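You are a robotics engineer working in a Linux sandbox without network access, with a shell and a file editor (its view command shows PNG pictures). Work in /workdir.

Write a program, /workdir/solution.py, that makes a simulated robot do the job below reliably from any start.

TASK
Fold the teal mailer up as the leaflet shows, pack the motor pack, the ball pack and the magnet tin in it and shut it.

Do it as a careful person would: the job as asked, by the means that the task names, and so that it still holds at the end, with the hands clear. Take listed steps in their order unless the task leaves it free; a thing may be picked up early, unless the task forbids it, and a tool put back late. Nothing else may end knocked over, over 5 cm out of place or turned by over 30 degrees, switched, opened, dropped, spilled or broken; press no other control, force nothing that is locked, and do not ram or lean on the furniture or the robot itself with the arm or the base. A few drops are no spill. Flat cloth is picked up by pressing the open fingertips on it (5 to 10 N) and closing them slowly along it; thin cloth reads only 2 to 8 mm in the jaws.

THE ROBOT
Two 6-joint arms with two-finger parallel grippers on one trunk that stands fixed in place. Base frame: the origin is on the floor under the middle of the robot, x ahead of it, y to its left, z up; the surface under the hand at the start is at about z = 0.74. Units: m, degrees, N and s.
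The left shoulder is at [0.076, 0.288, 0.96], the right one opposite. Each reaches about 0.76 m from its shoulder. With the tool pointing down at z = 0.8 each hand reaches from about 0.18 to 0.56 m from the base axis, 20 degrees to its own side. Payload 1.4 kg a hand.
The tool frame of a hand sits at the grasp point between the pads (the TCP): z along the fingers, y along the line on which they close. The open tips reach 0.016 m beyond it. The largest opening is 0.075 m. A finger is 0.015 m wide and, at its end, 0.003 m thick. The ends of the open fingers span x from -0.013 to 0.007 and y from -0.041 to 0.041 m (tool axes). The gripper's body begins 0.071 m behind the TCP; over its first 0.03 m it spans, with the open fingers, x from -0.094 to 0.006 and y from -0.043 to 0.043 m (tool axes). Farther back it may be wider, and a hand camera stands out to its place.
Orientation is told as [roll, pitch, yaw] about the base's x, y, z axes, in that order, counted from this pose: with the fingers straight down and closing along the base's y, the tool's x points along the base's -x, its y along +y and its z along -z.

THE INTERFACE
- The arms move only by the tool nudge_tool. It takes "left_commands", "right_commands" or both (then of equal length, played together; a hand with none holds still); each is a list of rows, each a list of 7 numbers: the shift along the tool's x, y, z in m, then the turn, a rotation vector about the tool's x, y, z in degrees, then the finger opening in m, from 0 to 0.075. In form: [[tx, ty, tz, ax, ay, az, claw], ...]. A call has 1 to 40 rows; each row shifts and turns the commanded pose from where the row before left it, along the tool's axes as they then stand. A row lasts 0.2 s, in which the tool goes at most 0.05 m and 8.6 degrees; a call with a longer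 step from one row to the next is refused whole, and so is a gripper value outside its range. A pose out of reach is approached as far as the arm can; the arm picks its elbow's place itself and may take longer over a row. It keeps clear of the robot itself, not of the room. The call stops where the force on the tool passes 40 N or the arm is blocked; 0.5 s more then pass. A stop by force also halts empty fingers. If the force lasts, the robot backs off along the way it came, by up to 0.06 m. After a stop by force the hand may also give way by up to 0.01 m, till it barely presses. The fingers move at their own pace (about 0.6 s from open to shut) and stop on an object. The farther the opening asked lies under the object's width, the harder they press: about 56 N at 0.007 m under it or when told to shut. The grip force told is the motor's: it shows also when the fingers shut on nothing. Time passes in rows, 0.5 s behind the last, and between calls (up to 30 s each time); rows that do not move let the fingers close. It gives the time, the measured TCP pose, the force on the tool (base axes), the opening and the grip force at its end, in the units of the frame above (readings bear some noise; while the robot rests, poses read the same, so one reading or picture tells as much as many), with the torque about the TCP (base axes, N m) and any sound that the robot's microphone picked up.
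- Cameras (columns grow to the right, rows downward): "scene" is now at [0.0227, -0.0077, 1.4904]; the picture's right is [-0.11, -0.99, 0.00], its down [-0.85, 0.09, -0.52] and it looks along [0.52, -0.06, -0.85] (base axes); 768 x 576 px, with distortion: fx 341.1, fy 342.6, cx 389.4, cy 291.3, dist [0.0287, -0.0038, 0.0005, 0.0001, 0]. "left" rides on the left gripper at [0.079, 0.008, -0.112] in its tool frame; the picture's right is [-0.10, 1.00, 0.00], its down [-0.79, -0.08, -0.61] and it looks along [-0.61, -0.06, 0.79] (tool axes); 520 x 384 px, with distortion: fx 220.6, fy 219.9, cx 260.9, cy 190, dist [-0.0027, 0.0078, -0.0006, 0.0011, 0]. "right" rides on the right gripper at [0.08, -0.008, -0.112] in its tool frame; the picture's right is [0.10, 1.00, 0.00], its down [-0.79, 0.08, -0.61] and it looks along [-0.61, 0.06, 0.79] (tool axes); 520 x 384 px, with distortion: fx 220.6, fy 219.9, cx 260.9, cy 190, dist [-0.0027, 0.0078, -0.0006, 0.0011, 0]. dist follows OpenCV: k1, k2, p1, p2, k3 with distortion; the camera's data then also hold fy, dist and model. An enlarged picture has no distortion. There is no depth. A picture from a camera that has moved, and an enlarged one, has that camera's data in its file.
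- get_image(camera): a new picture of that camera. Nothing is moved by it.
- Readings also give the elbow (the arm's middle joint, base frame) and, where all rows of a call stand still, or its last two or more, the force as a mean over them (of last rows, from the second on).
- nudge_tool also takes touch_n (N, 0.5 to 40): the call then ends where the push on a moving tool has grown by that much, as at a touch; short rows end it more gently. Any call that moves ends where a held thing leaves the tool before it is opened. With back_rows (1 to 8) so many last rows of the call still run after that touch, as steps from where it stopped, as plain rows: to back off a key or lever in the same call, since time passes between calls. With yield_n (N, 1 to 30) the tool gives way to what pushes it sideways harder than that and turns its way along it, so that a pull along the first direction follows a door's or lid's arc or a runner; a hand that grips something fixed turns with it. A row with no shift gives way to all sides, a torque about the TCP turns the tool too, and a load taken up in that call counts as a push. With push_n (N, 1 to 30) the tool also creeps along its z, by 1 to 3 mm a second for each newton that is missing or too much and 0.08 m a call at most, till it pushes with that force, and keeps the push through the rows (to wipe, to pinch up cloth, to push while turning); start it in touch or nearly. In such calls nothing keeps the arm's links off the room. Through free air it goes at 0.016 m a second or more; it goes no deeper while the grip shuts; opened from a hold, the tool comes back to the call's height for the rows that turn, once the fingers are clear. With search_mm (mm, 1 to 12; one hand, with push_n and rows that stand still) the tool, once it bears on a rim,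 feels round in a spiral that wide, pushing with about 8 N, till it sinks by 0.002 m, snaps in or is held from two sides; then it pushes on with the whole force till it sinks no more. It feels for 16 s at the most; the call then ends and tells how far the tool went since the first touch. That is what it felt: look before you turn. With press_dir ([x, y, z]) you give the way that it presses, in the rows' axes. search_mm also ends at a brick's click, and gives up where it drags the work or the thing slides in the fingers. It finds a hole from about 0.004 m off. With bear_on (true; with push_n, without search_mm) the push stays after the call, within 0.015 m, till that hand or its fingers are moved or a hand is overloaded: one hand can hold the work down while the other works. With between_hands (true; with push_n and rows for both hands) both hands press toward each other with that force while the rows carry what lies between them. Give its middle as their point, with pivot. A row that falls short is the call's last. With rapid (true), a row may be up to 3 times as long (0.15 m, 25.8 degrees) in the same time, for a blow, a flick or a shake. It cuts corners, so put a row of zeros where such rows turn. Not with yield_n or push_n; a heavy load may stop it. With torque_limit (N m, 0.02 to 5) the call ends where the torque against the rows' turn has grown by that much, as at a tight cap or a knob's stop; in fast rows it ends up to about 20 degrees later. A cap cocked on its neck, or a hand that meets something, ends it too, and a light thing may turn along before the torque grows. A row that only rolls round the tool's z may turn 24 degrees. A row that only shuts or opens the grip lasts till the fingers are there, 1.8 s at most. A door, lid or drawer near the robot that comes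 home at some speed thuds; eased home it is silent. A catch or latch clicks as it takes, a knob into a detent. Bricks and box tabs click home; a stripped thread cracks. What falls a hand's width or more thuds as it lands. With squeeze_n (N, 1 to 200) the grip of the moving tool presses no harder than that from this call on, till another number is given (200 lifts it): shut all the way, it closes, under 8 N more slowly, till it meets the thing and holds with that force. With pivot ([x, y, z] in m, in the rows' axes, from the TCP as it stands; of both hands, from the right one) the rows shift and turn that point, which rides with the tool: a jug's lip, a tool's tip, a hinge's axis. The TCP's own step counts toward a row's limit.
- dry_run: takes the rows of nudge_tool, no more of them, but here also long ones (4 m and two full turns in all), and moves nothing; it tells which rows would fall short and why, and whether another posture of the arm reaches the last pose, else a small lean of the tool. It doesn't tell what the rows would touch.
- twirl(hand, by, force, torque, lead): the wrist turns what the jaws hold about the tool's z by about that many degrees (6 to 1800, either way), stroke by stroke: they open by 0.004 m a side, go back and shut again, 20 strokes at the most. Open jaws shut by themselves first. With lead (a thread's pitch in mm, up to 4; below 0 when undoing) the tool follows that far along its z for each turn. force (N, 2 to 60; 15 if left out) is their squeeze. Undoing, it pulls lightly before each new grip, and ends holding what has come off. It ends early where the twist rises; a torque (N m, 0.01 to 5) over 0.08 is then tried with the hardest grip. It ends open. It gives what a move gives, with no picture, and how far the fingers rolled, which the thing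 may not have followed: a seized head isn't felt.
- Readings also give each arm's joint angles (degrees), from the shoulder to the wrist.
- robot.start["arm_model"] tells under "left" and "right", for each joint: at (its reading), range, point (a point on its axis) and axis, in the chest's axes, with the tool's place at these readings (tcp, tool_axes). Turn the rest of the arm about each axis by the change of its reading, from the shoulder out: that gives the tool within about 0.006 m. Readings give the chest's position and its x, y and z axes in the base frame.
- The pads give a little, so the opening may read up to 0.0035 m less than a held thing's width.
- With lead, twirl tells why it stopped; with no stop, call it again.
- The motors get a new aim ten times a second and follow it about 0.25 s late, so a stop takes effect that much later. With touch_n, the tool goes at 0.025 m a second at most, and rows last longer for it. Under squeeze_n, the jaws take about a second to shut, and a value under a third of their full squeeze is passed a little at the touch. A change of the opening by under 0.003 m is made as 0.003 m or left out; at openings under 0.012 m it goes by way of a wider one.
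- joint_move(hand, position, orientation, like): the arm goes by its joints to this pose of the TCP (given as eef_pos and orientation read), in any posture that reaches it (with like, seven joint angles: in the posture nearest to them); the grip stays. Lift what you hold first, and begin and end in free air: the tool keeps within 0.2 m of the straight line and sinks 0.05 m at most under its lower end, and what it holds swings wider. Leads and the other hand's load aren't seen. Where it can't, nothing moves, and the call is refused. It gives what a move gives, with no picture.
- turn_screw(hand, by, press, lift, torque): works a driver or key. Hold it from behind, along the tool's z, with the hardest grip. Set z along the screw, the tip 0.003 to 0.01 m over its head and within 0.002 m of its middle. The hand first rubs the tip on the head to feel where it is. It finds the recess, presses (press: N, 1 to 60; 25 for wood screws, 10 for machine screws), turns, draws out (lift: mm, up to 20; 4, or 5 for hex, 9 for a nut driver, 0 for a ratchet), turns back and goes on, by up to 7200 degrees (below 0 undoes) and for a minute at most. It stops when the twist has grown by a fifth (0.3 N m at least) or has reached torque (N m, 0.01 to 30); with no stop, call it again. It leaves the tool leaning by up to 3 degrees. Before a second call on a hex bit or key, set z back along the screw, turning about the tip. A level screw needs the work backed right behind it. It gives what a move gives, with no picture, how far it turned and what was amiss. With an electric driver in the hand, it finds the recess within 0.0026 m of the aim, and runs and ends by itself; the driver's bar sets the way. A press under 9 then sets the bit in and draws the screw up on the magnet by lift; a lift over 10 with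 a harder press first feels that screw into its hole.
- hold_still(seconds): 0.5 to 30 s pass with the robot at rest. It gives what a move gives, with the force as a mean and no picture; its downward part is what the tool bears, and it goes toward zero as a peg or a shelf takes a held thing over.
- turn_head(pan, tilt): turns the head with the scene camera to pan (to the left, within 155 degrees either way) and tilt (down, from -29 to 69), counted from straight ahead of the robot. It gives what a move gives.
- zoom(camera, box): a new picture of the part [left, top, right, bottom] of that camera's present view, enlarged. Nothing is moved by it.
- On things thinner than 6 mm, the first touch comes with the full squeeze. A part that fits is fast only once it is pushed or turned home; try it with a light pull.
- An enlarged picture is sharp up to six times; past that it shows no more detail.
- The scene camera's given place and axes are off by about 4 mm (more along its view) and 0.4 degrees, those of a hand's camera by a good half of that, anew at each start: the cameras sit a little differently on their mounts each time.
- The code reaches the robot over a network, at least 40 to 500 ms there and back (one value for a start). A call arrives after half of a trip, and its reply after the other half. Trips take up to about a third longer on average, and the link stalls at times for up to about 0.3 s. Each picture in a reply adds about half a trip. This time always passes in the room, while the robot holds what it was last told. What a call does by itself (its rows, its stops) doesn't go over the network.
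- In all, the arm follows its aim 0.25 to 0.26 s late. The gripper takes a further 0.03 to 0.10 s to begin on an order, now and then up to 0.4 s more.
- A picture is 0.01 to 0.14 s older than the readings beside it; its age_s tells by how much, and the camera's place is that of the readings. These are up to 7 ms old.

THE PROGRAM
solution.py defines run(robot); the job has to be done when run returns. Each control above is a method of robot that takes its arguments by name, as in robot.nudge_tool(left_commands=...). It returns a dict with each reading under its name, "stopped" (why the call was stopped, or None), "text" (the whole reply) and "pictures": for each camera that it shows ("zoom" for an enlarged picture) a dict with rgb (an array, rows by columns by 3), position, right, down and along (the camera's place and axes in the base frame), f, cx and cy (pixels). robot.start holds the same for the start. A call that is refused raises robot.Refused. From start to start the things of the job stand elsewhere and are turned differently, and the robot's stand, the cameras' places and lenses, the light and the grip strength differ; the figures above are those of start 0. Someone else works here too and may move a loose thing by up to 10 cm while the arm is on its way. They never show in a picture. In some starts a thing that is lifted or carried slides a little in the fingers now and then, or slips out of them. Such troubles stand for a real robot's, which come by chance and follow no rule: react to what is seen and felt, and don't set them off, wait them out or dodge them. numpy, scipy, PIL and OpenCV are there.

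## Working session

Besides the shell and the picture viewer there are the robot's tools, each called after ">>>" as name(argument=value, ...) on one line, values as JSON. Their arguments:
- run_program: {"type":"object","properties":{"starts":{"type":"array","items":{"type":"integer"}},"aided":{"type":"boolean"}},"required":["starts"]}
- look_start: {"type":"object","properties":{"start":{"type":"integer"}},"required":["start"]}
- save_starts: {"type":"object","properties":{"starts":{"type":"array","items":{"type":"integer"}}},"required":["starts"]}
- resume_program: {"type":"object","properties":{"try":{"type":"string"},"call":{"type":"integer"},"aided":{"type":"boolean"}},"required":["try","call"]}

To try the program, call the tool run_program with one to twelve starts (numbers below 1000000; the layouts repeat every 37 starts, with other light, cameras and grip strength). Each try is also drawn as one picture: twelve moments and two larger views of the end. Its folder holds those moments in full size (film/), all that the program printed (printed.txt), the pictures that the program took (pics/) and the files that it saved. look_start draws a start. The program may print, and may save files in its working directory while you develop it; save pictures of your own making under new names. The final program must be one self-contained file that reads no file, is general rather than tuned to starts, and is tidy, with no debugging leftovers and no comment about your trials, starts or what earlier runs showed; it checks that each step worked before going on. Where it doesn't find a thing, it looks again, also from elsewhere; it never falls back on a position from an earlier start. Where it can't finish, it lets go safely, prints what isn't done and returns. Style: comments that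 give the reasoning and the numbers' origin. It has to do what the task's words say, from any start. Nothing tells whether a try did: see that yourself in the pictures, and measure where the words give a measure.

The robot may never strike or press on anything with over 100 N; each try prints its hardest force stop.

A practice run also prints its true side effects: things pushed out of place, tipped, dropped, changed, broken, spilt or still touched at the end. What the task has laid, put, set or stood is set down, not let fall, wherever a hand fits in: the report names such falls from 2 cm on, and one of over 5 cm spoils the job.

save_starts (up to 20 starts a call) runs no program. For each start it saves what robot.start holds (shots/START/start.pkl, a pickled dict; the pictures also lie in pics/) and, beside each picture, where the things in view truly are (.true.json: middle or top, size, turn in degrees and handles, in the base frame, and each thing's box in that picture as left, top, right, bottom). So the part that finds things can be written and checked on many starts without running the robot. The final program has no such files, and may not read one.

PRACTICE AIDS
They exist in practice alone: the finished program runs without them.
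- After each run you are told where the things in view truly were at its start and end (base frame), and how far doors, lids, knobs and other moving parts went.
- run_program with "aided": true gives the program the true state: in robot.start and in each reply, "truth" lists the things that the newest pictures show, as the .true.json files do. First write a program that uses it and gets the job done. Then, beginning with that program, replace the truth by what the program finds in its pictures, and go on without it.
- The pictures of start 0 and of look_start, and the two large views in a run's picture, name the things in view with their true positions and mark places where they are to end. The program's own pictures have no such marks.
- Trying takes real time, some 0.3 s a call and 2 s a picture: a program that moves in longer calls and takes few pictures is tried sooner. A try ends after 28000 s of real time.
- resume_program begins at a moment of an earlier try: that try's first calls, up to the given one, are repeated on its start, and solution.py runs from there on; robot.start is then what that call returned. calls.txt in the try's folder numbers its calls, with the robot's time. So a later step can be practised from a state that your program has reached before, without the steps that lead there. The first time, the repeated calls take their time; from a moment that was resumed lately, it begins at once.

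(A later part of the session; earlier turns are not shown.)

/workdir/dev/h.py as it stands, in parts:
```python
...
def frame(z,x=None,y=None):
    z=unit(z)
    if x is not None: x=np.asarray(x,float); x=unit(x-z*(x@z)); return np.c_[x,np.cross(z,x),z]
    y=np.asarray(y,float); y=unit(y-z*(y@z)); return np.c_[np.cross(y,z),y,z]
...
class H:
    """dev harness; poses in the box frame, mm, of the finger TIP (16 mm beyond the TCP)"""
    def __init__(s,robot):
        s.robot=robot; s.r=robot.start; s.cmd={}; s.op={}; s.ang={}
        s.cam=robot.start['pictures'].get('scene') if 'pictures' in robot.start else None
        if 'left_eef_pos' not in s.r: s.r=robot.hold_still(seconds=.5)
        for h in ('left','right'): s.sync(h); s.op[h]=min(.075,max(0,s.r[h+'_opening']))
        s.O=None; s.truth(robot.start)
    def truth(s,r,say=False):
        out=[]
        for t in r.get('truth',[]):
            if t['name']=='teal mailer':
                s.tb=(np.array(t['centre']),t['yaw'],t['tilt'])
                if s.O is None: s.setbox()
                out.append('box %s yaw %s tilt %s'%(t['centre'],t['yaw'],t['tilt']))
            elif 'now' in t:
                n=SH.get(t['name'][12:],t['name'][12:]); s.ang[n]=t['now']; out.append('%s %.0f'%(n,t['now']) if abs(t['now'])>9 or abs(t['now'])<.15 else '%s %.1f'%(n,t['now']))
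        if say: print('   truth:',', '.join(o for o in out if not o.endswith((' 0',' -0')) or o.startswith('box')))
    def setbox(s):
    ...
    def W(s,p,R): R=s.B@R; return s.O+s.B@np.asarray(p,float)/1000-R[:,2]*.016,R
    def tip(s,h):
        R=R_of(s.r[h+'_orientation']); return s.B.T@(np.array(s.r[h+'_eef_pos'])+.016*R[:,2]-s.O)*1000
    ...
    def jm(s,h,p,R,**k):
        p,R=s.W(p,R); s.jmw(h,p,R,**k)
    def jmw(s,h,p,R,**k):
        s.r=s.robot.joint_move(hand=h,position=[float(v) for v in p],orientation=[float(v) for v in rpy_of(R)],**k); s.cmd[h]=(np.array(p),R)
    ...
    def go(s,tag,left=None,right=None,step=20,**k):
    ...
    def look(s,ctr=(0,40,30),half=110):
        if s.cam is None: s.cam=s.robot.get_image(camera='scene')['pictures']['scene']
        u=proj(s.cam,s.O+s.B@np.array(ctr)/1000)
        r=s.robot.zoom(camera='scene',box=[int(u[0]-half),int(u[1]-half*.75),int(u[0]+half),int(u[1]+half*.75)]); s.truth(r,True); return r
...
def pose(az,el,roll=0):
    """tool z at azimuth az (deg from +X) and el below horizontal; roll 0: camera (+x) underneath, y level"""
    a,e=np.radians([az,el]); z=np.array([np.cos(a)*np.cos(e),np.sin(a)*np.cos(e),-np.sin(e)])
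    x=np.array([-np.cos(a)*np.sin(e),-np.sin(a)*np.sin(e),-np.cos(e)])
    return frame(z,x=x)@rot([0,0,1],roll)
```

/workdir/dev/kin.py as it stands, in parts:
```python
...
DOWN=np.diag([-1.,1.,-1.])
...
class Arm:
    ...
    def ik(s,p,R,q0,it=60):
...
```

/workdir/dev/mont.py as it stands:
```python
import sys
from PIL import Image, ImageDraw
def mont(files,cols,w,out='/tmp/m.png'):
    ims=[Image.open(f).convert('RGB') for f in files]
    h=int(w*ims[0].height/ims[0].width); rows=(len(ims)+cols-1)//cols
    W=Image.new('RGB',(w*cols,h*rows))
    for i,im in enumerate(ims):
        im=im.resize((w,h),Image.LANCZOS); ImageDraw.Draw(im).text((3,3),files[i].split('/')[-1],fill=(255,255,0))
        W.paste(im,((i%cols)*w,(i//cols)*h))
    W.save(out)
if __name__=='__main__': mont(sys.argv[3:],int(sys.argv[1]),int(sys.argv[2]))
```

```bash
cd /workdir; cat > dev/e2.py <<'E'
def run(robot):
    s=H(robot)
    RH=frame([-.3,0,-1],x=[0,-1,0])
    s.go('',right=([70,35,40],RH,0),step=40)
    s.go('',right=([70,35,-10],RH,0),step=10)
    RR=frame([0.1,-0.1,-1],x=[-1,0,0])
    P=lambda y,z,R=RR:([-60,y,z],R,0)
    s.go('',left=P(-135,60),step=40)
    s.go('z',left=[P(-130,12),P(-130,-2)],step=5)
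    z0=s.tip('left')[2]+.08*s.r['left_wrist_force'][2]
    s.go('in',left=[P(-130,z0),P(-100,z0)],step=4)
    arc=lambda t,r,R=RR:P(-54-r*np.cos(np.radians(t)),z0+r*np.sin(np.radians(t)),R)
    s.go('up',left=[P(-100,z0+6),P(-98,z0+16)],step=2); s.look((0,-50,0),80)
    if s.ang['FW']<5: return
    R2=frame([.6,.6,-1],x=[-1,.3,0])
    s.go('up',left=[P(-93,z0+26),P(-85,z0+35)],step=4); s.look((0,-50,0),80)
    s.go('up',left=[P(-80,z0+35,R2)],step=4); s.look((0,-50,0),80)
    for t in (75,90,105,120):
        s.go('t%d'%t,left=[arc(u,45,R2) for u in range(60,t+1,15)],step=10); s.look((0,-50,0),80)
        s.go('',left=[arc(u,45,R2) for u in range(t,20,-15)],step=15); s.look((0,-50,0),80)
    robot.hold_still(seconds=20); s.look((0,-50,0),80)
E
cat dev/kin.py dev/h.py dev/e2.py > solution.py
```

```text
(no output)
```

>>> run_program(starts=[16], aided=true)

```text
start 16: the program ran to its end; ended at 15 s after 7 calls; force stops 0; side effects: mailer is still touched; picture: runs/015_start16/film.png
truly, at the start (base frame, m): teal mailer middle [0.42, 0.022, 0.741], turned -75.0 degrees; motor pack middle [0.406, 0.326, 0.749], turned 81.0 degrees; teal mailer inside top [0.424, 0.023, 0.743], turned -75.0 degrees; ball pack middle [0.538, 0.325, 0.748], turned 117.0 degrees; magnet tin middle [0.438, -0.264, 0.748], turned 77.0 degrees; teal mailer left inner wall middle [0.368, 0.215, 0.741], turned to 0.0 degrees (shut 90.0, open 0.0); teal mailer right front ear middle [0.37, -0.114, 0.741], turned to -0.0 degrees (shut 90.0, open 0.0); teal mailer left wall top middle [0.377, 0.181, 0.741], turned to 0.0 degrees (shut 90.0, open 0.0); teal mailer front wall middle [0.338, 0.0, 0.741], turned to 0.0 degrees (shut 90.0, open 0.0); teal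 mailer left outer wall middle [0.386, 0.148, 0.741], turned to -0.0 degrees (shut 90.0, open 0.0); teal mailer left front ear middle [0.308, 0.115, 0.741], turned to -0.0 degrees (shut 90.0, open 0.0); teal mailer right outer wall middle [0.454, -0.103, 0.741], turned to -0.0 degrees (shut 90.0, open 0.0); teal mailer right wall top middle [0.463, -0.137, 0.741], turned to 0.0 degrees (shut 90.0, open 0.0); teal mailer left back ear middle [0.47, 0.159, 0.741], turned to 0.0 degrees (shut 90.0, open 0.0); teal mailer right inner wall middle [0.472, -0.17, 0.741], turned to 0.0 degrees (shut 90.0, open 0.0); teal mailer right back ear middle [0.533, -0.07, 0.741], turned to 0.0 degrees (shut 90.0, open 0.0)
truly, at the end (base frame, m): teal mailer middle [0.428, 0.029, 0.741], turned -80.0 degrees; motor pack middle [0.406, 0.326, 0.749], turned 81.0 degrees; teal mailer inside top [0.432, 0.03, 0.743], turned -80.0 degrees; ball pack middle [0.538, 0.325, 0.748], turned 117.0 degrees; magnet tin middle [0.438, -0.264, 0.748], turned 77.0 degrees; teal mailer right outer wall middle [0.45, -0.099, 0.741], turned to 0.0 degrees (shut 90.0, open 0.0); teal mailer right back ear middle [0.531, -0.074, 0.741], turned to 0.0 degrees (shut 90.0, open 0.0); teal mailer front wall middle [0.344, 0.015, 0.742], turned to -0.0 degrees (shut 90.0, open 0.0); teal mailer left front ear middle [0.325, 0.132, 0.742], turned to -0.0 degrees (shut 90.0, open 0.0); teal mailer right wall top middle [0.455, -0.133, 0.742], turned to -0.0 degrees (shut 90.0, open 0.0); teal mailer back wall middle [0.512, 0.044, 0.741], turned to 0.0 degrees (shut 90.0, open 0.0); teal mailer right inner wall middle [0.461, -0.167, 0.742], turned to -0.0 degrees (shut 90.0, open 0.0); teal mailer right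 front ear middle [0.365, -0.102, 0.742], turned to 0.0 degrees (shut 90.0, open 0.0); teal mailer left outer wall middle [0.406, 0.158, 0.742], turned to 0.1 degrees (shut 90.0, open 0.0); teal mailer right lid wing middle [0.614, -0.051, 0.742], turned to 0.0 degrees (shut 90.0, open 0.0); teal mailer left wall top middle [0.4, 0.192, 0.742], turned to -0.0 degrees (shut 90.0, open 0.0)
truly, parts that move: teal mailer left inner wall turns from 90 (shut) to 0 (open) degrees: 0 at the start, 0 to 0 on the way, -0 at the end; teal mailer right front ear turns from 90 (shut) to 0 (open) degrees: -0 at the start, -0 to -0 on the way, 0 at the end; teal mailer left wall top turns from 90 (shut) to 0 (open) degrees: 0 at the start, 0 to 0 on the way, -0 at the end; teal mailer front wall turns from 90 (shut) to 0 (open) degrees: 0 at the start, 0 to 0 on the way, -0 at the end; teal mailer left outer wall turns from 90 (shut) to 0 (open) degrees: -0 at the start, -0 to 0.1 on the way, 0.1 at the end; teal mailer left front ear turns from 90 (shut) to 0 (open) degrees: -0 at the start, -0 to -0 on the way, -0 at the end; teal mailer right outer wall turns from 90 (shut) to 0 (open) degrees: -0 at the start, -0 to -0 on the way, 0 at the end; teal mailer right wall top turns from 90 (shut) to 0 (open) degrees: 0 at the start, 0 to 0 on the way, -0 at the end
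z          t=9.8 | l tip [ -60.6 -130.     2.4] err [-0.6  0.   4.4] rot 0.2 F [-1.4 -1.5 12.7] op 0.0  
in         t=12.3 | l tip [ -65.  -110.2    4.7] err [ -5.  -10.2   1.3] rot 2.6 F [-1.4 -4.7  1.5] op 0.0  
up         t=14.9 | l tip [-60.6 -98.8  18.6] err [-0.6 -0.8 -0.8] rot 0.5 F [-0.  -0.1 -1.5] op 0.0  
   truth: box [0.428, 0.029, 0.741] yaw -80.0 tilt 0
```

```bash
cd /workdir; head -6 $(ls -d runs/* | tail -1)/printed.txt
```

```text
z          t=9.8 | l tip [ -60.6 -130.     2.4] err [-0.6  0.   4.4] rot 0.2 F [-1.4 -1.5 12.7] op 0.0  
in         t=12.3 | l tip [ -65.  -110.2    4.7] err [ -5.  -10.2   1.3] rot 2.6 F [-1.4 -4.7  1.5] op 0.0  
up         t=14.9 | l tip [-60.6 -98.8  18.6] err [-0.6 -0.8 -0.8] rot 0.5 F [-0.  -0.1 -1.5] op 0.0  
   truth: box [0.428, 0.029, 0.741] yaw -80.0 tilt 0
```

```bash
cd /workdir; sed -i 's/RH=frame(\[-.3,0,-1\],x=\[0,-1,0\])/RH=frame([-.6,0,-1],x=[0,-1,0])/; s/\[70,35,40\]/[28,40,40]/; s/\[70,35,-10\]/[28,40,-14]/; s/(\[-60,y,z\],R,0)/([20,y,z],R,0)/; s/RR=frame(\[0.1,-0.1,-1\]/RR=frame([0.25,-0.1,-1]/' dev/e2.py;  cat dev/kin.py dev/h.py dev/e2.py > solution.py
```

```text
(no output)
```

>>> run_program(starts=[16], aided=true)

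```text
start 16: the program crashed; ended at 6 s after 3 calls; force stops 0; side effects: mailer is still touched; picture: runs/016_start16/film.png
truly, at the start (base frame, m): teal mailer middle [0.42, 0.022, 0.741], turned -75.0 degrees; motor pack middle [0.406, 0.326, 0.749], turned 81.0 degrees; teal mailer inside top [0.424, 0.023, 0.743], turned -75.0 degrees; ball pack middle [0.538, 0.325, 0.748], turned 117.0 degrees; magnet tin middle [0.438, -0.264, 0.748], turned 77.0 degrees; teal mailer left inner wall middle [0.368, 0.215, 0.741], turned to 0.0 degrees (shut 90.0, open 0.0); teal mailer right front ear middle [0.37, -0.114, 0.741], turned to -0.0 degrees (shut 90.0, open 0.0); teal mailer left wall top middle [0.377, 0.181, 0.741], turned to 0.0 degrees (shut 90.0, open 0.0); teal mailer front wall middle [0.338, 0.0, 0.741], turned to 0.0 degrees (shut 90.0, open 0.0); teal mailer left outer wall middle [0.386, 0.148, 0.741], turned to -0.0 degrees (shut 90.0, open 0.0); teal mailer left front ear middle [0.308, 0.115, 0.741], turned to -0.0 degrees (shut 90.0, open 0.0); teal mailer right outer wall middle [0.454, -0.103, 0.741], turned to -0.0 degrees (shut 90.0, open 0.0); teal mailer right wall top middle [0.463, -0.137, 0.741], turned to 0.0 degrees (shut 90.0, open 0.0); teal mailer left back ear middle [0.47, 0.159, 0.741], turned to 0.0 degrees (shut 90.0, open 0.0); teal mailer right inner wall middle [0.472, -0.17, 0.741], turned to 0.0 degrees (shut 90.0, open 0.0); teal mailer right back ear middle [0.533, -0.07, 0.741], turned to 0.0 degrees (shut 90.0, open 0.0)
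truly, at the end (base frame, m): teal mailer middle [0.42, 0.023, 0.741], turned -75.0 degrees; motor pack middle [0.406, 0.326, 0.749], turned 81.0 degrees; teal mailer inside top [0.424, 0.024, 0.743], turned -75.0 degrees; ball pack middle [0.538, 0.325, 0.748], turned 117.0 degrees; magnet tin middle [0.438, -0.264, 0.748], turned 77.0 degrees; teal mailer back wall middle [0.503, 0.045, 0.741], turned to 0.0 degrees (shut 90.0, open 0.0); teal mailer right back ear middle [0.532, -0.07, 0.741], turned to 0.0 degrees (shut 90.0, open 0.0); teal mailer front wall middle [0.338, 0.001, 0.742], turned to -0.0 degrees (shut 90.0, open 0.0); teal mailer right outer wall middle [0.454, -0.103, 0.741], turned to 0.0 degrees (shut 90.0, open 0.0); teal mailer right wall top middle [0.463, -0.136, 0.742], turned to -0.0 degrees (shut 90.0, open 0.0); teal mailer lid middle [0.584, 0.067, 0.742], turned to -0.0 degrees (shut 90.0, open 0.0); teal mailer left front ear middle [0.308, 0.116, 0.742], turned to -0.0 degrees (shut 90.0, open 0.0); teal mailer right front ear middle [0.37, -0.114, 0.742], turned to 0.0 degrees (shut 90.0, open 0.0); teal mailer right lid wing middle [0.613, -0.039, 0.742], turned to 0.0 degrees (shut 90.0, open 0.0); teal mailer right inner wall middle [0.472, -0.169, 0.742], turned to -0.0 degrees (shut 90.0, open 0.0); teal mailer left back ear middle [0.47, 0.16, 0.742], turned to 0.0 degrees (shut 90.0, open 0.0)
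truly, parts that move: teal mailer left inner wall turns from 90 (shut) to 0 (open) degrees: 0 at the start, 0 to 0 on the way, 0 at the end; teal mailer right front ear turns from 90 (shut) to 0 (open) degrees: -0 at the start, -0 to -0 on the way, 0 at the end; teal mailer left wall top turns from 90 (shut) to 0 (open) degrees: 0 at the start, 0 to 0 on the way, 0 at the end; teal mailer front wall turns from 90 (shut) to 0 (open) degrees: 0 at the start, 0 to 0 on the way, -0 at the end; teal mailer left outer wall turns from 90 (shut) to 0 (open) degrees: -0 at the start, -0 to -0 on the way, 0 at the end; teal mailer left front ear turns from 90 (shut) to 0 (open) degrees: -0 at the start, -0 to -0 on the way, -0 at the end; teal mailer right outer wall turns from 90 (shut) to 0 (open) degrees: -0 at the start, -0 to -0 on the way, 0 at the end; teal mailer right wall top turns from 90 (shut) to 0 (open) degrees: 0 at the start, 0 to 0 on the way, -0 at the end
Traceback (most recent call last):
  File "solution.py", line 125, in run
    s.go('',left=P(-135,60),step=40)
    ~~~~^^^^^^^^^^^^^^^^^^^^^^^^^^^^
  File "solution.py", line 101, in go
    if short: raise RuntimeError(tag+str([l for l in s.r['text'].split('\n') if 'out of reach' in l]))
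              ^^^^^^^^^^^^^^^^^^^^^^^^^^^^^^^^^^^^^^^^^^^^^^^^^^^^^^^^^^^^^^^^^^^^^^^^^^^^^^^^^^^^^^^^
RuntimeError: ['left hand out of reach, approached as far as the arm can: row 10 (row 10: the arm would meet the other arm; short by 0.024 m and 7.0 degrees)']
```

```bash
cd /workdir; head -6 $(ls -d runs/* | tail -1)/printed.txt
```

```text
Traceback (most recent call last):
  File "solution.py", line 125, in run
```

```bash
cd /workdir; cat > dev/e2.py <<'E'
def run(robot):
    s=H(robot)
    RL=frame([.5,0,-1],x=[0,-1,0])
    s.go('',left=([-75,0,40],RL,0),step=40)
    s.go('',left=([-75,0,-16],RL,0),step=10)
    RR=frame([0,0,-1],x=[0,-1,0])
    P=lambda x,z,R=RR,op=0:([x,0,z],R,op)
    s.go('',right=P(250,40),step=40)
    s.go('',right=[P(245,10),P(245,-3)],step=6)
    z0=s.tip('right')[2]+.08*s.r['right_wrist_force'][2]
    s.go('',right=[P(245,z0),P(215,z0)],step=4)
    L=lambda:s.look((130,0,30),80)
    s.go('up',right=[P(215,6),P(213,18)],step=2); L()
    R2=frame([-.5,0,-1],x=[0,-1,0]); R3=frame([-1,0,-.8],x=[0,-1,0])
    s.go('up',right=[P(207,35,R2)],step=4); L()
    s.go('up',right=[P(195,40,R3)],step=4); L()
    s.go('in',right=[P(170,20,R3)],step=6); L()
    s.go('in',right=[P(140,20,R3)],step=6); L()
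    arc=lambda t,r:P(98+r*np.cos(np.radians(t)),r*np.sin(np.radians(t)),R3)
    for t in (60,90,105,120):
        s.go('t%d'%t,right=[arc(u,48) for u in range(45,t+1,15)],step=10); L()
        s.go('',right=[arc(u,48) for u in range(t,20,-15)]+[P(200,15,R3)],step=15); L()
    robot.hold_still(seconds=20); L()
E
cat dev/kin.py dev/h.py dev/e2.py > solution.py
```

```text
(no output)
```

>>> run_program(starts=[19], aided=true)

```text
start 19: the program ran to its end; ended at 66 s after 33 calls; force stops 2, the hardest at 43 N; side effects: mailer is still touched; picture: runs/017_start19/film.png
truly, at the start (base frame, m): teal mailer middle [0.336, -0.001, 0.741], turned -78.0 degrees; motor pack middle [0.279, 0.287, 0.749], turned -99.0 degrees; teal mailer inside top [0.34, 0.0, 0.743], turned -78.0 degrees; ball pack middle [0.417, 0.238, 0.748], turned 21.0 degrees; magnet tin middle [0.353, -0.45, 0.748], turned -162.0 degrees; teal mailer right outer wall middle [0.363, -0.128, 0.741], turned to -0.0 degrees (shut 90.0, open 0.0); teal mailer right front ear middle [0.278, -0.135, 0.741], turned to -0.0 degrees (shut 90.0, open 0.0); teal mailer right wall top middle [0.37, -0.162, 0.741], turned to 0.0 degrees (shut 90.0, open 0.0); teal mailer right inner wall middle [0.377, -0.196, 0.741], turned to 0.0 degrees (shut 90.0, open 0.0); teal mailer front wall middle [0.252, -0.019, 0.741], turned to 0.0 degrees (shut 90.0, open 0.0); teal mailer right back ear middle [0.443, -0.1, 0.741], turned to 0.0 degrees (shut 90.0, open 0.0); teal mailer back wall middle [0.419, 0.017, 0.741], turned to -0.0 degrees (shut 90.0, open 0.0); teal mailer left outer wall middle [0.308, 0.126, 0.741], turned to -0.0 degrees (shut 90.0, open 0.0); teal mailer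 left wall top middle [0.301, 0.16, 0.741], turned to 0.0 degrees (shut 90.0, open 0.0); teal mailer left inner wall middle [0.294, 0.194, 0.741], turned to 0.0 degrees (shut 90.0, open 0.0); teal mailer left front ear middle [0.229, 0.097, 0.741], turned to -0.0 degrees (shut 90.0, open 0.0)
truly, at the end (base frame, m): teal mailer middle [0.315, 0.097, 0.741], turned -78.0 degrees; motor pack middle [0.261, 0.352, 0.749], turned -78.0 degrees; teal mailer inside top [0.318, 0.098, 0.743], turned -78.0 degrees; ball pack middle [0.422, 0.27, 0.748], turned 31.0 degrees; magnet tin middle [0.353, -0.45, 0.748], turned -162.0 degrees; teal mailer front wall middle [0.231, 0.08, 0.742], turned to 0.2 degrees (shut 90.0, open 0.0); teal mailer back wall middle [0.398, 0.114, 0.742], turned to 0.0 degrees (shut 90.0, open 0.0); teal mailer right outer wall middle [0.341, -0.03, 0.741], turned to -0.0 degrees (shut 90.0, open 0.0); teal mailer right inner wall middle [0.355, -0.098, 0.742], turned to 0.3 degrees (shut 90.0, open 0.0); teal mailer right front ear middle [0.256, -0.036, 0.742], turned to 0.2 degrees (shut 90.0, open 0.0); teal mailer right back ear middle [0.421, -0.002, 0.742], turned to 0.3 degrees (shut 90.0, open 0.0); teal mailer right wall top middle [0.348, -0.064, 0.742], turned to 0.2 degrees (shut 90.0, open 0.0); teal mailer left outer wall middle [0.288, 0.224, 0.742], turned to 0.2 degrees (shut 90.0, open 0.0); teal mailer left front ear middle [0.208, 0.196, 0.742], turned to 0.3 degrees (shut 90.0, open 0.0); teal mailer left back ear middle [0.373, 0.23, 0.742], turned to 0.5 degrees (shut 90.0, open 0.0); teal mailer lid middle [0.481, 0.131, 0.741], turned to -0.0 degrees (shut 90.0, open 0.0)
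truly, parts that move: teal mailer right outer wall turns from 90 (shut) to 0 (open) degrees: -0 at the start, -0.1 to 8.7 on the way, -0 at the end; teal mailer right front ear turns from 90 (shut) to 0 (open) degrees: -0 at the start, -0 to 0.2 on the way, 0.2 at the end; teal mailer right wall top turns from 90 (shut) to 0 (open) degrees: 0 at the start, 0 to 12.2 on the way, 0.2 at the end; teal mailer right inner wall turns from 90 (shut) to 0 (open) degrees: 0 at the start, 0 to 12.5 on the way, 0.3 at the end; teal mailer front wall turns from 90 (shut) to 0 (open) degrees: 0 at the start, 0 to 0.2 on the way, 0.2 at the end; teal mailer right back ear turns from 90 (shut) to 0 (open) degrees: 0 at the start, 0 to 0.3 on the way, 0.3 at the end; teal mailer back wall turns from 90 (shut) to 0 (open) degrees: -0 at the start, -0 to -0 on the way, 0 at the end; teal mailer left outer wall turns from 90 (shut) to 0 (open) degrees: -0 at the start, -0 to 0.2 on the way, 0.2 at the end
w -78.0 tilt 0, RI 8.2, RT 8.2, RO 0.9, FW 0.2
up         t=14.5 | r tip [229.    0.8  28.3] err [22.   0.8 -6.7] rot 6.4 F [ 7.3 -4.5  3.2] op 0.0  
   truth: box [0.336, -0.01, 0.741] yaw -78.0 tilt 0, RI 12, RT 12, FW 0.2
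up         t=16.0 | r tip [233.6   1.8  12.1] err [ 38.6   1.8 -27.9] rot 13.3 F [15.7 -2.2  3.2] op 0.0  
   truth: box [0.336, -0.01, 0.741] yaw -78.0 tilt 0, RI 4.3, RT 3.4, FW 0.2
in         t=17.7 | r tip [233.8   1.5   5.1] err [0. 0. 0.] rot 0.0 F [3.7 0.9 6.5] op 0.0 stopped in row 5 (right hand): the force on the tool passed its limit at 43 N (the readings are from after the 
   truth: box [0.334, 0.0, 0.741] yaw -78.0 tilt 0, RI 1.2, RT 1.1, LBE 0.3, RO 0.5, RBE 0.2
in         t=19.0 | r tip [229.9   1.9   5.6] err [0. 0. 0.] rot 0.0 F [1.9 0.7 1.8] op 0.0 stopped in row 3 (right hand): the force on the tool passed its limit at 40 N (the readings are from after the 
   truth: box [0.334, 0.0, 0.741] yaw -78.0 tilt 0, RI 1.2, RT 1.1, LBE 0.3, RO 0.6, RBE 0.2
t60        t=22.1 | r tip [124.2  -0.7  38.8] err [ 2.2 -0.7 -2.8] rot 1.1 F [ 1.5  2.6 -2.3] op 0.0  
   truth: box [0.315, 0.097, 0.742] yaw -78.0 tilt 0, RI 5.8, RT 6.2, FW 0.2, RO 8.7, RFE 0.2, RBE 0.3, LO 0.2, LFE 0.3, LBE 0.6
   truth: box [0.315, 0.097, 0.742] yaw -78.0 tilt 0, FW 0.2, RI 0.3, RFE 0.2, RBE 0.3, RT 0.2, LO 0.2, LFE 0.3, LBE 0.6
t90        t=27.9 | r tip [97.7  0.5 47.8] err [-0.3  0.5 -0.2] rot 0.1 F [ 0.2  2.  -0.8] op 0.0  
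   truth: box [0.315, 0.097, 0.742] yaw -78.0 tilt 0, RI 0.3, RT 0.2, FW 0.2, RFE 0.2, RBE 0.3, LO 0.2, LFE 0.3, LBE 0.6
   truth: box [0.315, 0.097, 0.742] yaw -78.0 tilt 0, FW 0.2, RI 0.3, RFE 0.2, RBE 0.3, RT 0.2, LO 0.2, LFE 0.3, LBE 0.6
t105       t=34.6 | r tip [84.8 -1.3 46.2] err [-0.8 -1.3 -0.1] rot 0.2 F [ 1.   4.9 -2.8] op 0.0  
   truth: box [0.315, 0.097, 0.742] yaw -78.0 tilt 0, RI 0.3, RT 0.2, FW 0.2, RBE 0.3, RFE 0.2, LO 0.2, LFE 0.3, LBE 0.6
   truth: box [0.315, 0.097, 0.742] yaw -78.0 tilt 0, FW 0.2, RI 0.3, RFE 0.2, RBE 0.3, RT 0.2, LO 0.2, LFE 0.3, LBE 0.6
t120       t=41.9 | r tip [72.4  0.3 41.9] err [-1.6  0.3  0.3] rot 0.3 F [0.8 0.8 0.7] op 0.0  
   truth: box [0.315, 0.097, 0.742] yaw -78.0 tilt 0, RI 0.3, RT 0.2, FW 0.2, RBE 0.3, RFE 0.2, LO 0.2, LFE 0.3, LBE 0.6
   truth: box [0.315, 0.097, 0.742] yaw -78.0 tilt 0, FW 0.2, RI 0.3, RFE 0.2, RBE 0.3, RT 0.2, LO 0.2, LFE 0.3, LBE 0.6
   truth: box [0.315, 0.097, 0.741] yaw -78.0 tilt 0, FW 0.2, RI 0.3, RFE 0.2, RBE 0.3, RT 0.2, LO 0.2, LFE 0.3, LBE 0.5
```

```bash
cd /workdir; head -8 $(ls -d runs/* | tail -1)/printed.txt;  python3 dev/mont.py 4 400 $(ls $(ls -d runs/* | tail -1)/pics/*zoom.png | sed -n '2,13p')
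```

```text
up         t=12.9 | r tip [230.8  -0.1  17.7] err [17.8 -0.1 -0.3] rot 4.7 F [ 6.2  0.  -0.9] op 0.0  
   truth: box [0.336, -0.01, 0.741] yaw -78.0 tilt 0, RI 8.2, RT 8.2, RO 0.9, FW 0.2
up         t=14.5 | r tip [229.    0.8  28.3] err [22.   0.8 -6.7] rot 6.4 F [ 7.3 -4.5  3.2] op 0.0  
   truth: box [0.336, -0.01, 0.741] yaw -78.0 tilt 0, RI 12, RT 12, FW 0.2
up         t=16.0 | r tip [233.6   1.8  12.1] err [ 38.6   1.8 -27.9] rot 13.3 F [15.7 -2.2  3.2] op 0.0  
   truth: box [0.336, -0.01, 0.741] yaw -78.0 tilt 0, RI 4.3, RT 3.4, FW 0.2
in         t=17.7 | r tip [233.8   1.5   5.1] err [0. 0. 0.] rot 0.0 F [3.7 0.9 6.5] op 0.0 stopped in row 5 (right hand): the force on the tool passed its limit at 43 N (the readings are from after the 
   truth: box [0.334, 0.0, 0.741] yaw -78.0 tilt 0, RI 1.2, RT 1.1, LBE 0.3, RO 0.5, RBE 0.2
```

View /tmp/m.png

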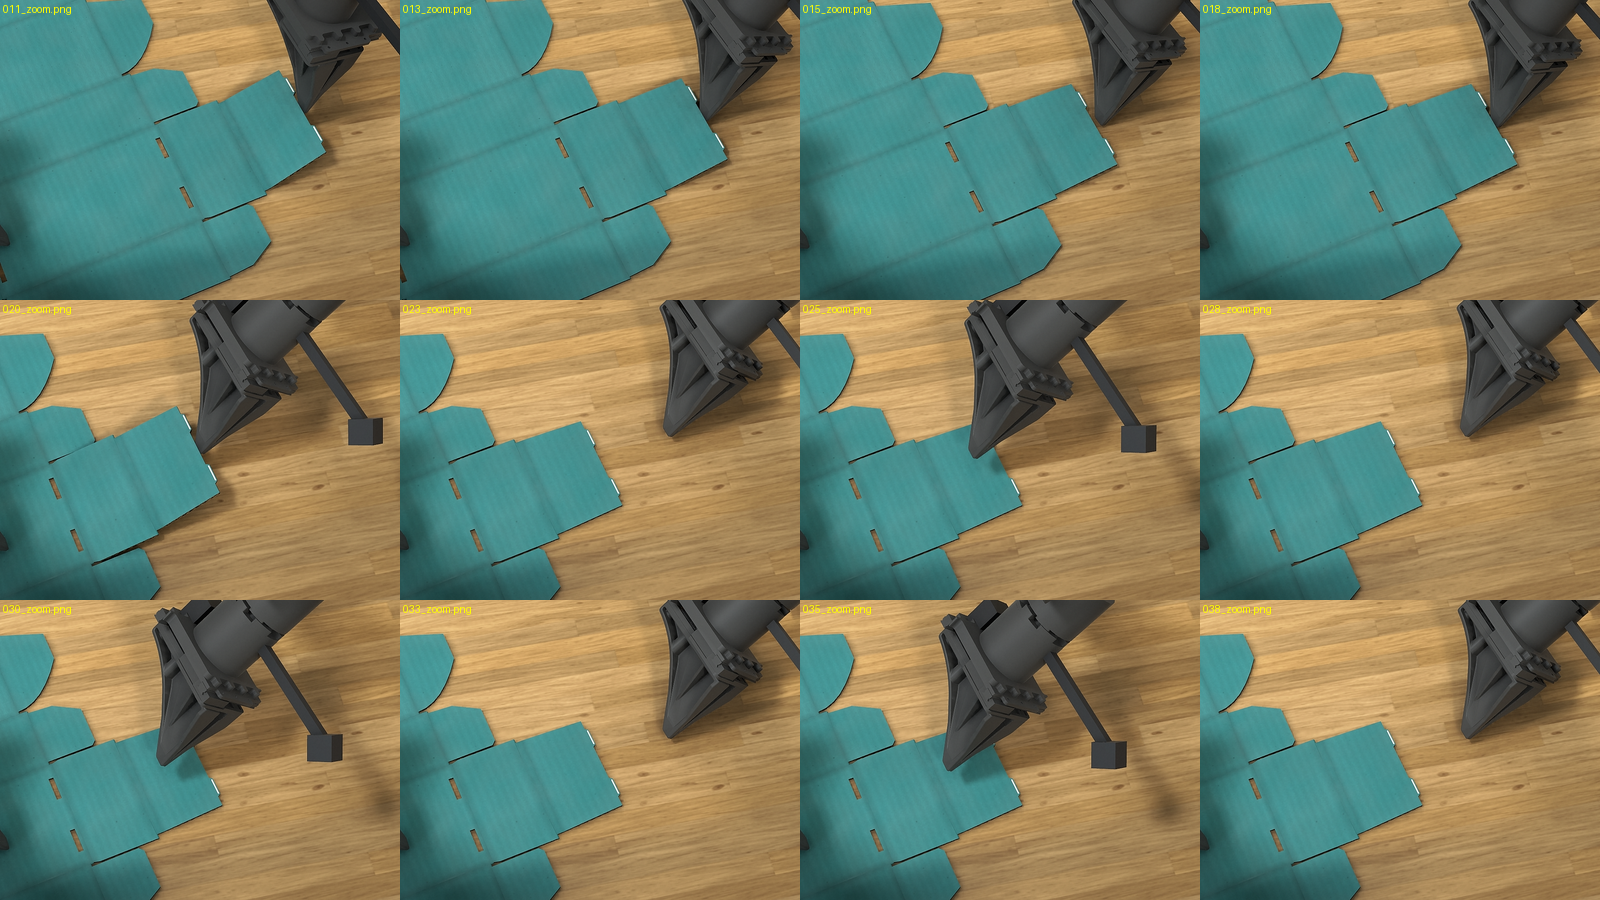

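```bash
cd /workdir; cat > dev/e2.py <<'E'
def run(robot):
    s=H(robot)
    RL=frame([.2,0,-1],x=[0,-1,0])
    s.go('',left=([-75,0,40],RL,0),step=40)
    s.go('',left=([-75,0,-12],RL,0),step=10)
    RR=frame([0,0,-1],x=[0,-1,0])
    P=lambda x,z,R=RR,op=0:([x,0,z],R,op)
    s.go('',right=P(250,40),step=40)
    s.go('',right=[P(245,10),P(245,-3)],step=6)
    z0=s.tip('right')[2]+.08*s.r['right_wrist_force'][2]
    s.go('',right=[P(245,z0),P(218,z0)],step=4)
    L=lambda:s.look((130,0,30),80)
    fr=lambda t:P(165+66*np.cos(np.radians(t))-12,66*np.sin(np.radians(t)))
    s.go('up',right=[fr(6),fr(15)],step=2)
    s.go('up',right=[fr(25),fr(35)],step=4); L()
    s.go('up',right=[fr(45),fr(55)],step=4); L()
    s.go('',right=P(250,54),step=10); L()
    R3=frame([-1,0,-.8],x=[0,-1,0])
    s.go('in',right=[P(250,8,R3),P(190,8,R3)],step=10); L()
    s.go('in',right=[P(190,30,R3)],step=6); L()
    s.go('in',right=[P(140,20,R3)],step=6); L()
    arc=lambda t,r:P(98+r*np.cos(np.radians(t)),r*np.sin(np.radians(t)),R3)
    for t in (60,90,105,120):
        s.go('',right=[arc(u,48) for u in range(45,t+1,15)],step=10); L()
        s.go('',right=[arc(u,48) for u in range(t,20,-15)]+[P(200,15,R3)],step=15); L()
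    robot.hold_still(seconds=20); L()
E
sed -i "s/if abs(t\['now'\])>9 or abs(t\['now'\])<.15/if abs(t['now'])>9 or abs(t['now'])<.5/" dev/h.py; cat dev/kin.py dev/h.py dev/e2.py > solution.py
```

```text
(no output)
```

>>> run_program(starts=[19], aided=true)

```text
start 19: the program ran to its end; ended at 72 s after 36 calls; force stops 2, the hardest at 43 N; side effects: mailer is still touched; picture: runs/018_start19/film.png
truly, at the start (base frame, m): teal mailer middle [0.336, -0.001, 0.741], turned -78.0 degrees; motor pack middle [0.279, 0.287, 0.749], turned -99.0 degrees; teal mailer inside top [0.34, 0.0, 0.743], turned -78.0 degrees; ball pack middle [0.417, 0.238, 0.748], turned 21.0 degrees; magnet tin middle [0.353, -0.45, 0.748], turned -162.0 degrees; teal mailer right outer wall middle [0.363, -0.128, 0.741], turned to -0.0 degrees (shut 90.0, open 0.0); teal mailer right front ear middle [0.278, -0.135, 0.741], turned to -0.0 degrees (shut 90.0, open 0.0); teal mailer right wall top middle [0.37, -0.162, 0.741], turned to 0.0 degrees (shut 90.0, open 0.0); teal mailer right inner wall middle [0.377, -0.196, 0.741], turned to 0.0 degrees (shut 90.0, open 0.0); teal mailer front wall middle [0.252, -0.019, 0.741], turned to 0.0 degrees (shut 90.0, open 0.0); teal mailer right back ear middle [0.443, -0.1, 0.741], turned to 0.0 degrees (shut 90.0, open 0.0); teal mailer back wall middle [0.419, 0.017, 0.741], turned to -0.0 degrees (shut 90.0, open 0.0); teal mailer left outer wall middle [0.308, 0.126, 0.741], turned to -0.0 degrees (shut 90.0, open 0.0); teal mailer left wall top middle [0.301, 0.16, 0.741], turned to 0.0 degrees (shut 90.0, open 0.0); teal mailer left inner wall middle [0.294, 0.194, 0.741], turned to 0.0 degrees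 (shut 90.0, open 0.0); teal mailer left front ear middle [0.229, 0.097, 0.741], turned to -0.0 degrees (shut 90.0, open 0.0)
truly, at the end (base frame, m): teal mailer middle [0.305, 0.1, 0.741], turned -73.0 degrees; motor pack middle [0.253, 0.364, 0.749], turned -95.0 degrees; teal mailer inside top [0.308, 0.101, 0.743], turned -73.0 degrees; ball pack middle [0.398, 0.279, 0.748], turned 51.0 degrees; magnet tin middle [0.353, -0.45, 0.748], turned -162.0 degrees; teal mailer front wall middle [0.223, 0.075, 0.742], turned to 0.4 degrees (shut 90.0, open 0.0); teal mailer back wall middle [0.386, 0.125, 0.741], turned to 0.0 degrees (shut 90.0, open 0.0); teal mailer right inner wall middle [0.362, -0.09, 0.749], turned to 1.4 degrees (shut 90.0, open 0.0); teal mailer left outer wall middle [0.267, 0.224, 0.742], turned to 0.0 degrees (shut 90.0, open 0.0); teal mailer left front ear middle [0.189, 0.189, 0.742], turned to 0.4 degrees (shut 90.0, open 0.0); teal mailer right outer wall middle [0.342, -0.025, 0.741], turned to 0.0 degrees (shut 90.0, open 0.0); teal mailer right front ear middle [0.259, -0.038, 0.742], turned to 0.3 degrees (shut 90.0, open 0.0); teal mailer right wall top middle [0.353, -0.058, 0.742], turned to 10.2 degrees (shut 90.0, open 0.0); teal mailer left back ear middle [0.35, 0.238, 0.742], turned to 0.3 degrees (shut 90.0, open 0.0); teal mailer right back ear middle [0.42, 0.011, 0.742], turned to 0.5 degrees (shut 90.0, open 0.0); teal mailer left wall top middle [0.256, 0.257, 0.742], turned to 0.0 degrees (shut 90.0, open 0.0)
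truly, parts that move: teal mailer right outer wall turns from 90 (shut) to 0 (open) degrees: -0 at the start, -0.1 to 14.1 on the way, 0 at the end; teal mailer right front ear turns from 90 (shut) to 0 (open) degrees: -0 at the start, -0 to 0.3 on the way, 0.3 at the end; teal mailer right wall top turns from 90 (shut) to 0 (open) degrees: 0 at the start, 0 to 28.9 on the way, 10.2 at the end; teal mailer right inner wall turns from 90 (shut) to 0 (open) degrees: 0 at the start, -0.7 to 15 on the way, 1.4 at the end; teal mailer front wall turns from 90 (shut) to 0 (open) degrees: 0 at the start, 0 to 0.4 on the way, 0.4 at the end; teal mailer right back ear turns from 90 (shut) to 0 (open) degrees: 0 at the start, 0 to 0.5 on the way, 0.5 at the end; teal mailer back wall turns from 90 (shut) to 0 (open) degrees: -0 at the start, -0 to 0.1 on the way, 0 at the end; teal mailer left outer wall turns from 90 (shut) to 0 (open) degrees: -0 at the start, -0 to 0.5 on the way, 0 at the end
up         t=12.9 | r tip [224.3  -0.3  16.1] err [ 7.5 -0.3 -1. ] rot 2.0 F [ 2.7  2.1 -1.1] op 0.0  
up         t=14.7 | r tip [217.6  -0.3  37.3] err [10.5 -0.3 -0.5] rot 2.6 F [ 3.8  1.2 -1.3] op 0.0  
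   truth: box [0.336, -0.002, 0.741] yaw -78.0 tilt 0, RI 8.7, RT 9, RO 8.4
up         t=16.6 | r tip [203.   -0.3  53.6] err [12.2 -0.3 -0.4] rot 3.2 F [ 3.5 -0.2 -0.3] op 0.0  
   truth: box [0.336, -0.002, 0.741] yaw -78.0 tilt 0, RI 15, RT 29, RO 4.9
   truth: box [0.336, -0.002, 0.741] yaw -78.0 tilt 0, RT 8.7
in         t=21.9 | r tip [216.4  -3.6   4.1] err [26.4 -3.6 -3.9] rot 5.9 F [32.1  2.7 20.6] op 0.0  
   truth: box [0.335, -0.001, 0.741] yaw -78.0 tilt 0, RI 1.1, RT 10
in         t=23.4 | r tip [218.   -1.   11.7] err [ 28.   -1.  -18.3] rot 8.3 F [16.3 -0.7  1.1] op 0.0  
   truth: box [0.335, -0.001, 0.741] yaw -78.0 tilt 0, RI 3.4, RT 12
in         t=25.4 | r tip [212.2   1.3   5.5] err [0. 0. 0.] rot 0.0 F [1.1 0.7 2.6] op 0.0 stopped in row 7 (right hand): the force on the tool passed its limit at 43 N (the readings are from after the 
   truth: box [0.331, 0.011, 0.741] yaw -76.0 tilt 0, RI 1.8, RT 11
   truth: box [0.315, 0.053, 0.741] yaw -73.0 tilt 0, RI 12, RT 27, RO 14, LO 0.5, RBE 0.5
   truth: box [0.315, 0.052, 0.741] yaw -73.0 tilt 0, RI 2.1, RT 11, RO 0.5
   truth: box [0.31, 0.068, 0.742] yaw -73.0 tilt 0, RI -0.7, RT 7.2, LBE 0.5, RBE 0.5
   truth: box [0.305, 0.1, 0.741] yaw -73.0 tilt 0, RI 1.4, RT 10, RBE 0.5
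   truth: box [0.305, 0.1, 0.741] yaw -73.0 tilt 0, RI 1.4, RT 10, RBE 0.5
   truth: box [0.305, 0.1, 0.741] yaw -73.0 tilt 0, RI 1.4, RT 10, RBE 0.5
   truth: box [0.305, 0.1, 0.741] yaw -73.0 tilt 0, RI 1.4, RT 10, RBE 0.5
   truth: box [0.305, 0.1, 0.741] yaw -73.0 tilt 0, RI 1.4, RT 10, RBE 0.5
   truth: box [0.305, 0.1, 0.741] yaw -73.0 tilt 0, RI 1.4, RT 10, RBE 0.5
```

```bash
cd /workdir
cat > dev/e3.py <<'E'
def run(robot):
    import pickle
    s=H(robot); rng=np.random.default_rng(1); out=[]
    park={'left':[0.25,0.42,1.0],'right':[0.25,-0.42,1.0]}
    for h in park: s.jmw(h,park[h],DOWN)
    sc=[s.look((0,70,0),115),s.look((-130,0,0),64),s.look((130,0,0),64),s.look((0,200,0),64)]
    arms={h:Arm(robot.start['arm_model'][h],np.array(robot.start['chest position'])) for h in park}
    for h,sg in (('left',1),('right',-1)):
        n=0
        while n<22:
            p=[rng.uniform(-200,80)*sg,rng.uniform(-110,130),rng.uniform(70,130)]
            R=pose(90-sg*rng.uniform(-10,100),rng.uniform(40,90),rng.uniform(-90,90))
            pw,Rw=s.W(p,R); q,e=arms[h].ik(pw,Rw,[20,40,80,40,90,0])
            if e>1e-3: continue
            try: s.jm(h,p,R)
            except robot.Refused as ex: continue
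            s.r=robot.hold_still(seconds=.5)
            r=robot.get_image(camera=h); n+=1
            out.append((h,{k:v for k,v in s.r.items() if k!='pictures'},r['pictures'][h]))
        s.jmw(h,park[h],DOWN)
    pickle.dump(dict(out=out,sc=[r['pictures']['zoom'] for r in sc],tb=s.tb,start={k:v for k,v in robot.start.items() if k!='pictures'}),open('cal.pkl','wb'))
E
sed -i "s/        if say: print/        if say and s.loud: print/; s/s.ang={}$/s.ang={}; s.loud=True/" dev/h.py; sed -i 's/s=H(robot); rng/s=H(robot); s.loud=False; rng/' dev/e3.py; cat dev/kin.py dev/h.py dev/e3.py > solution.py
```

```text
(no output)
```

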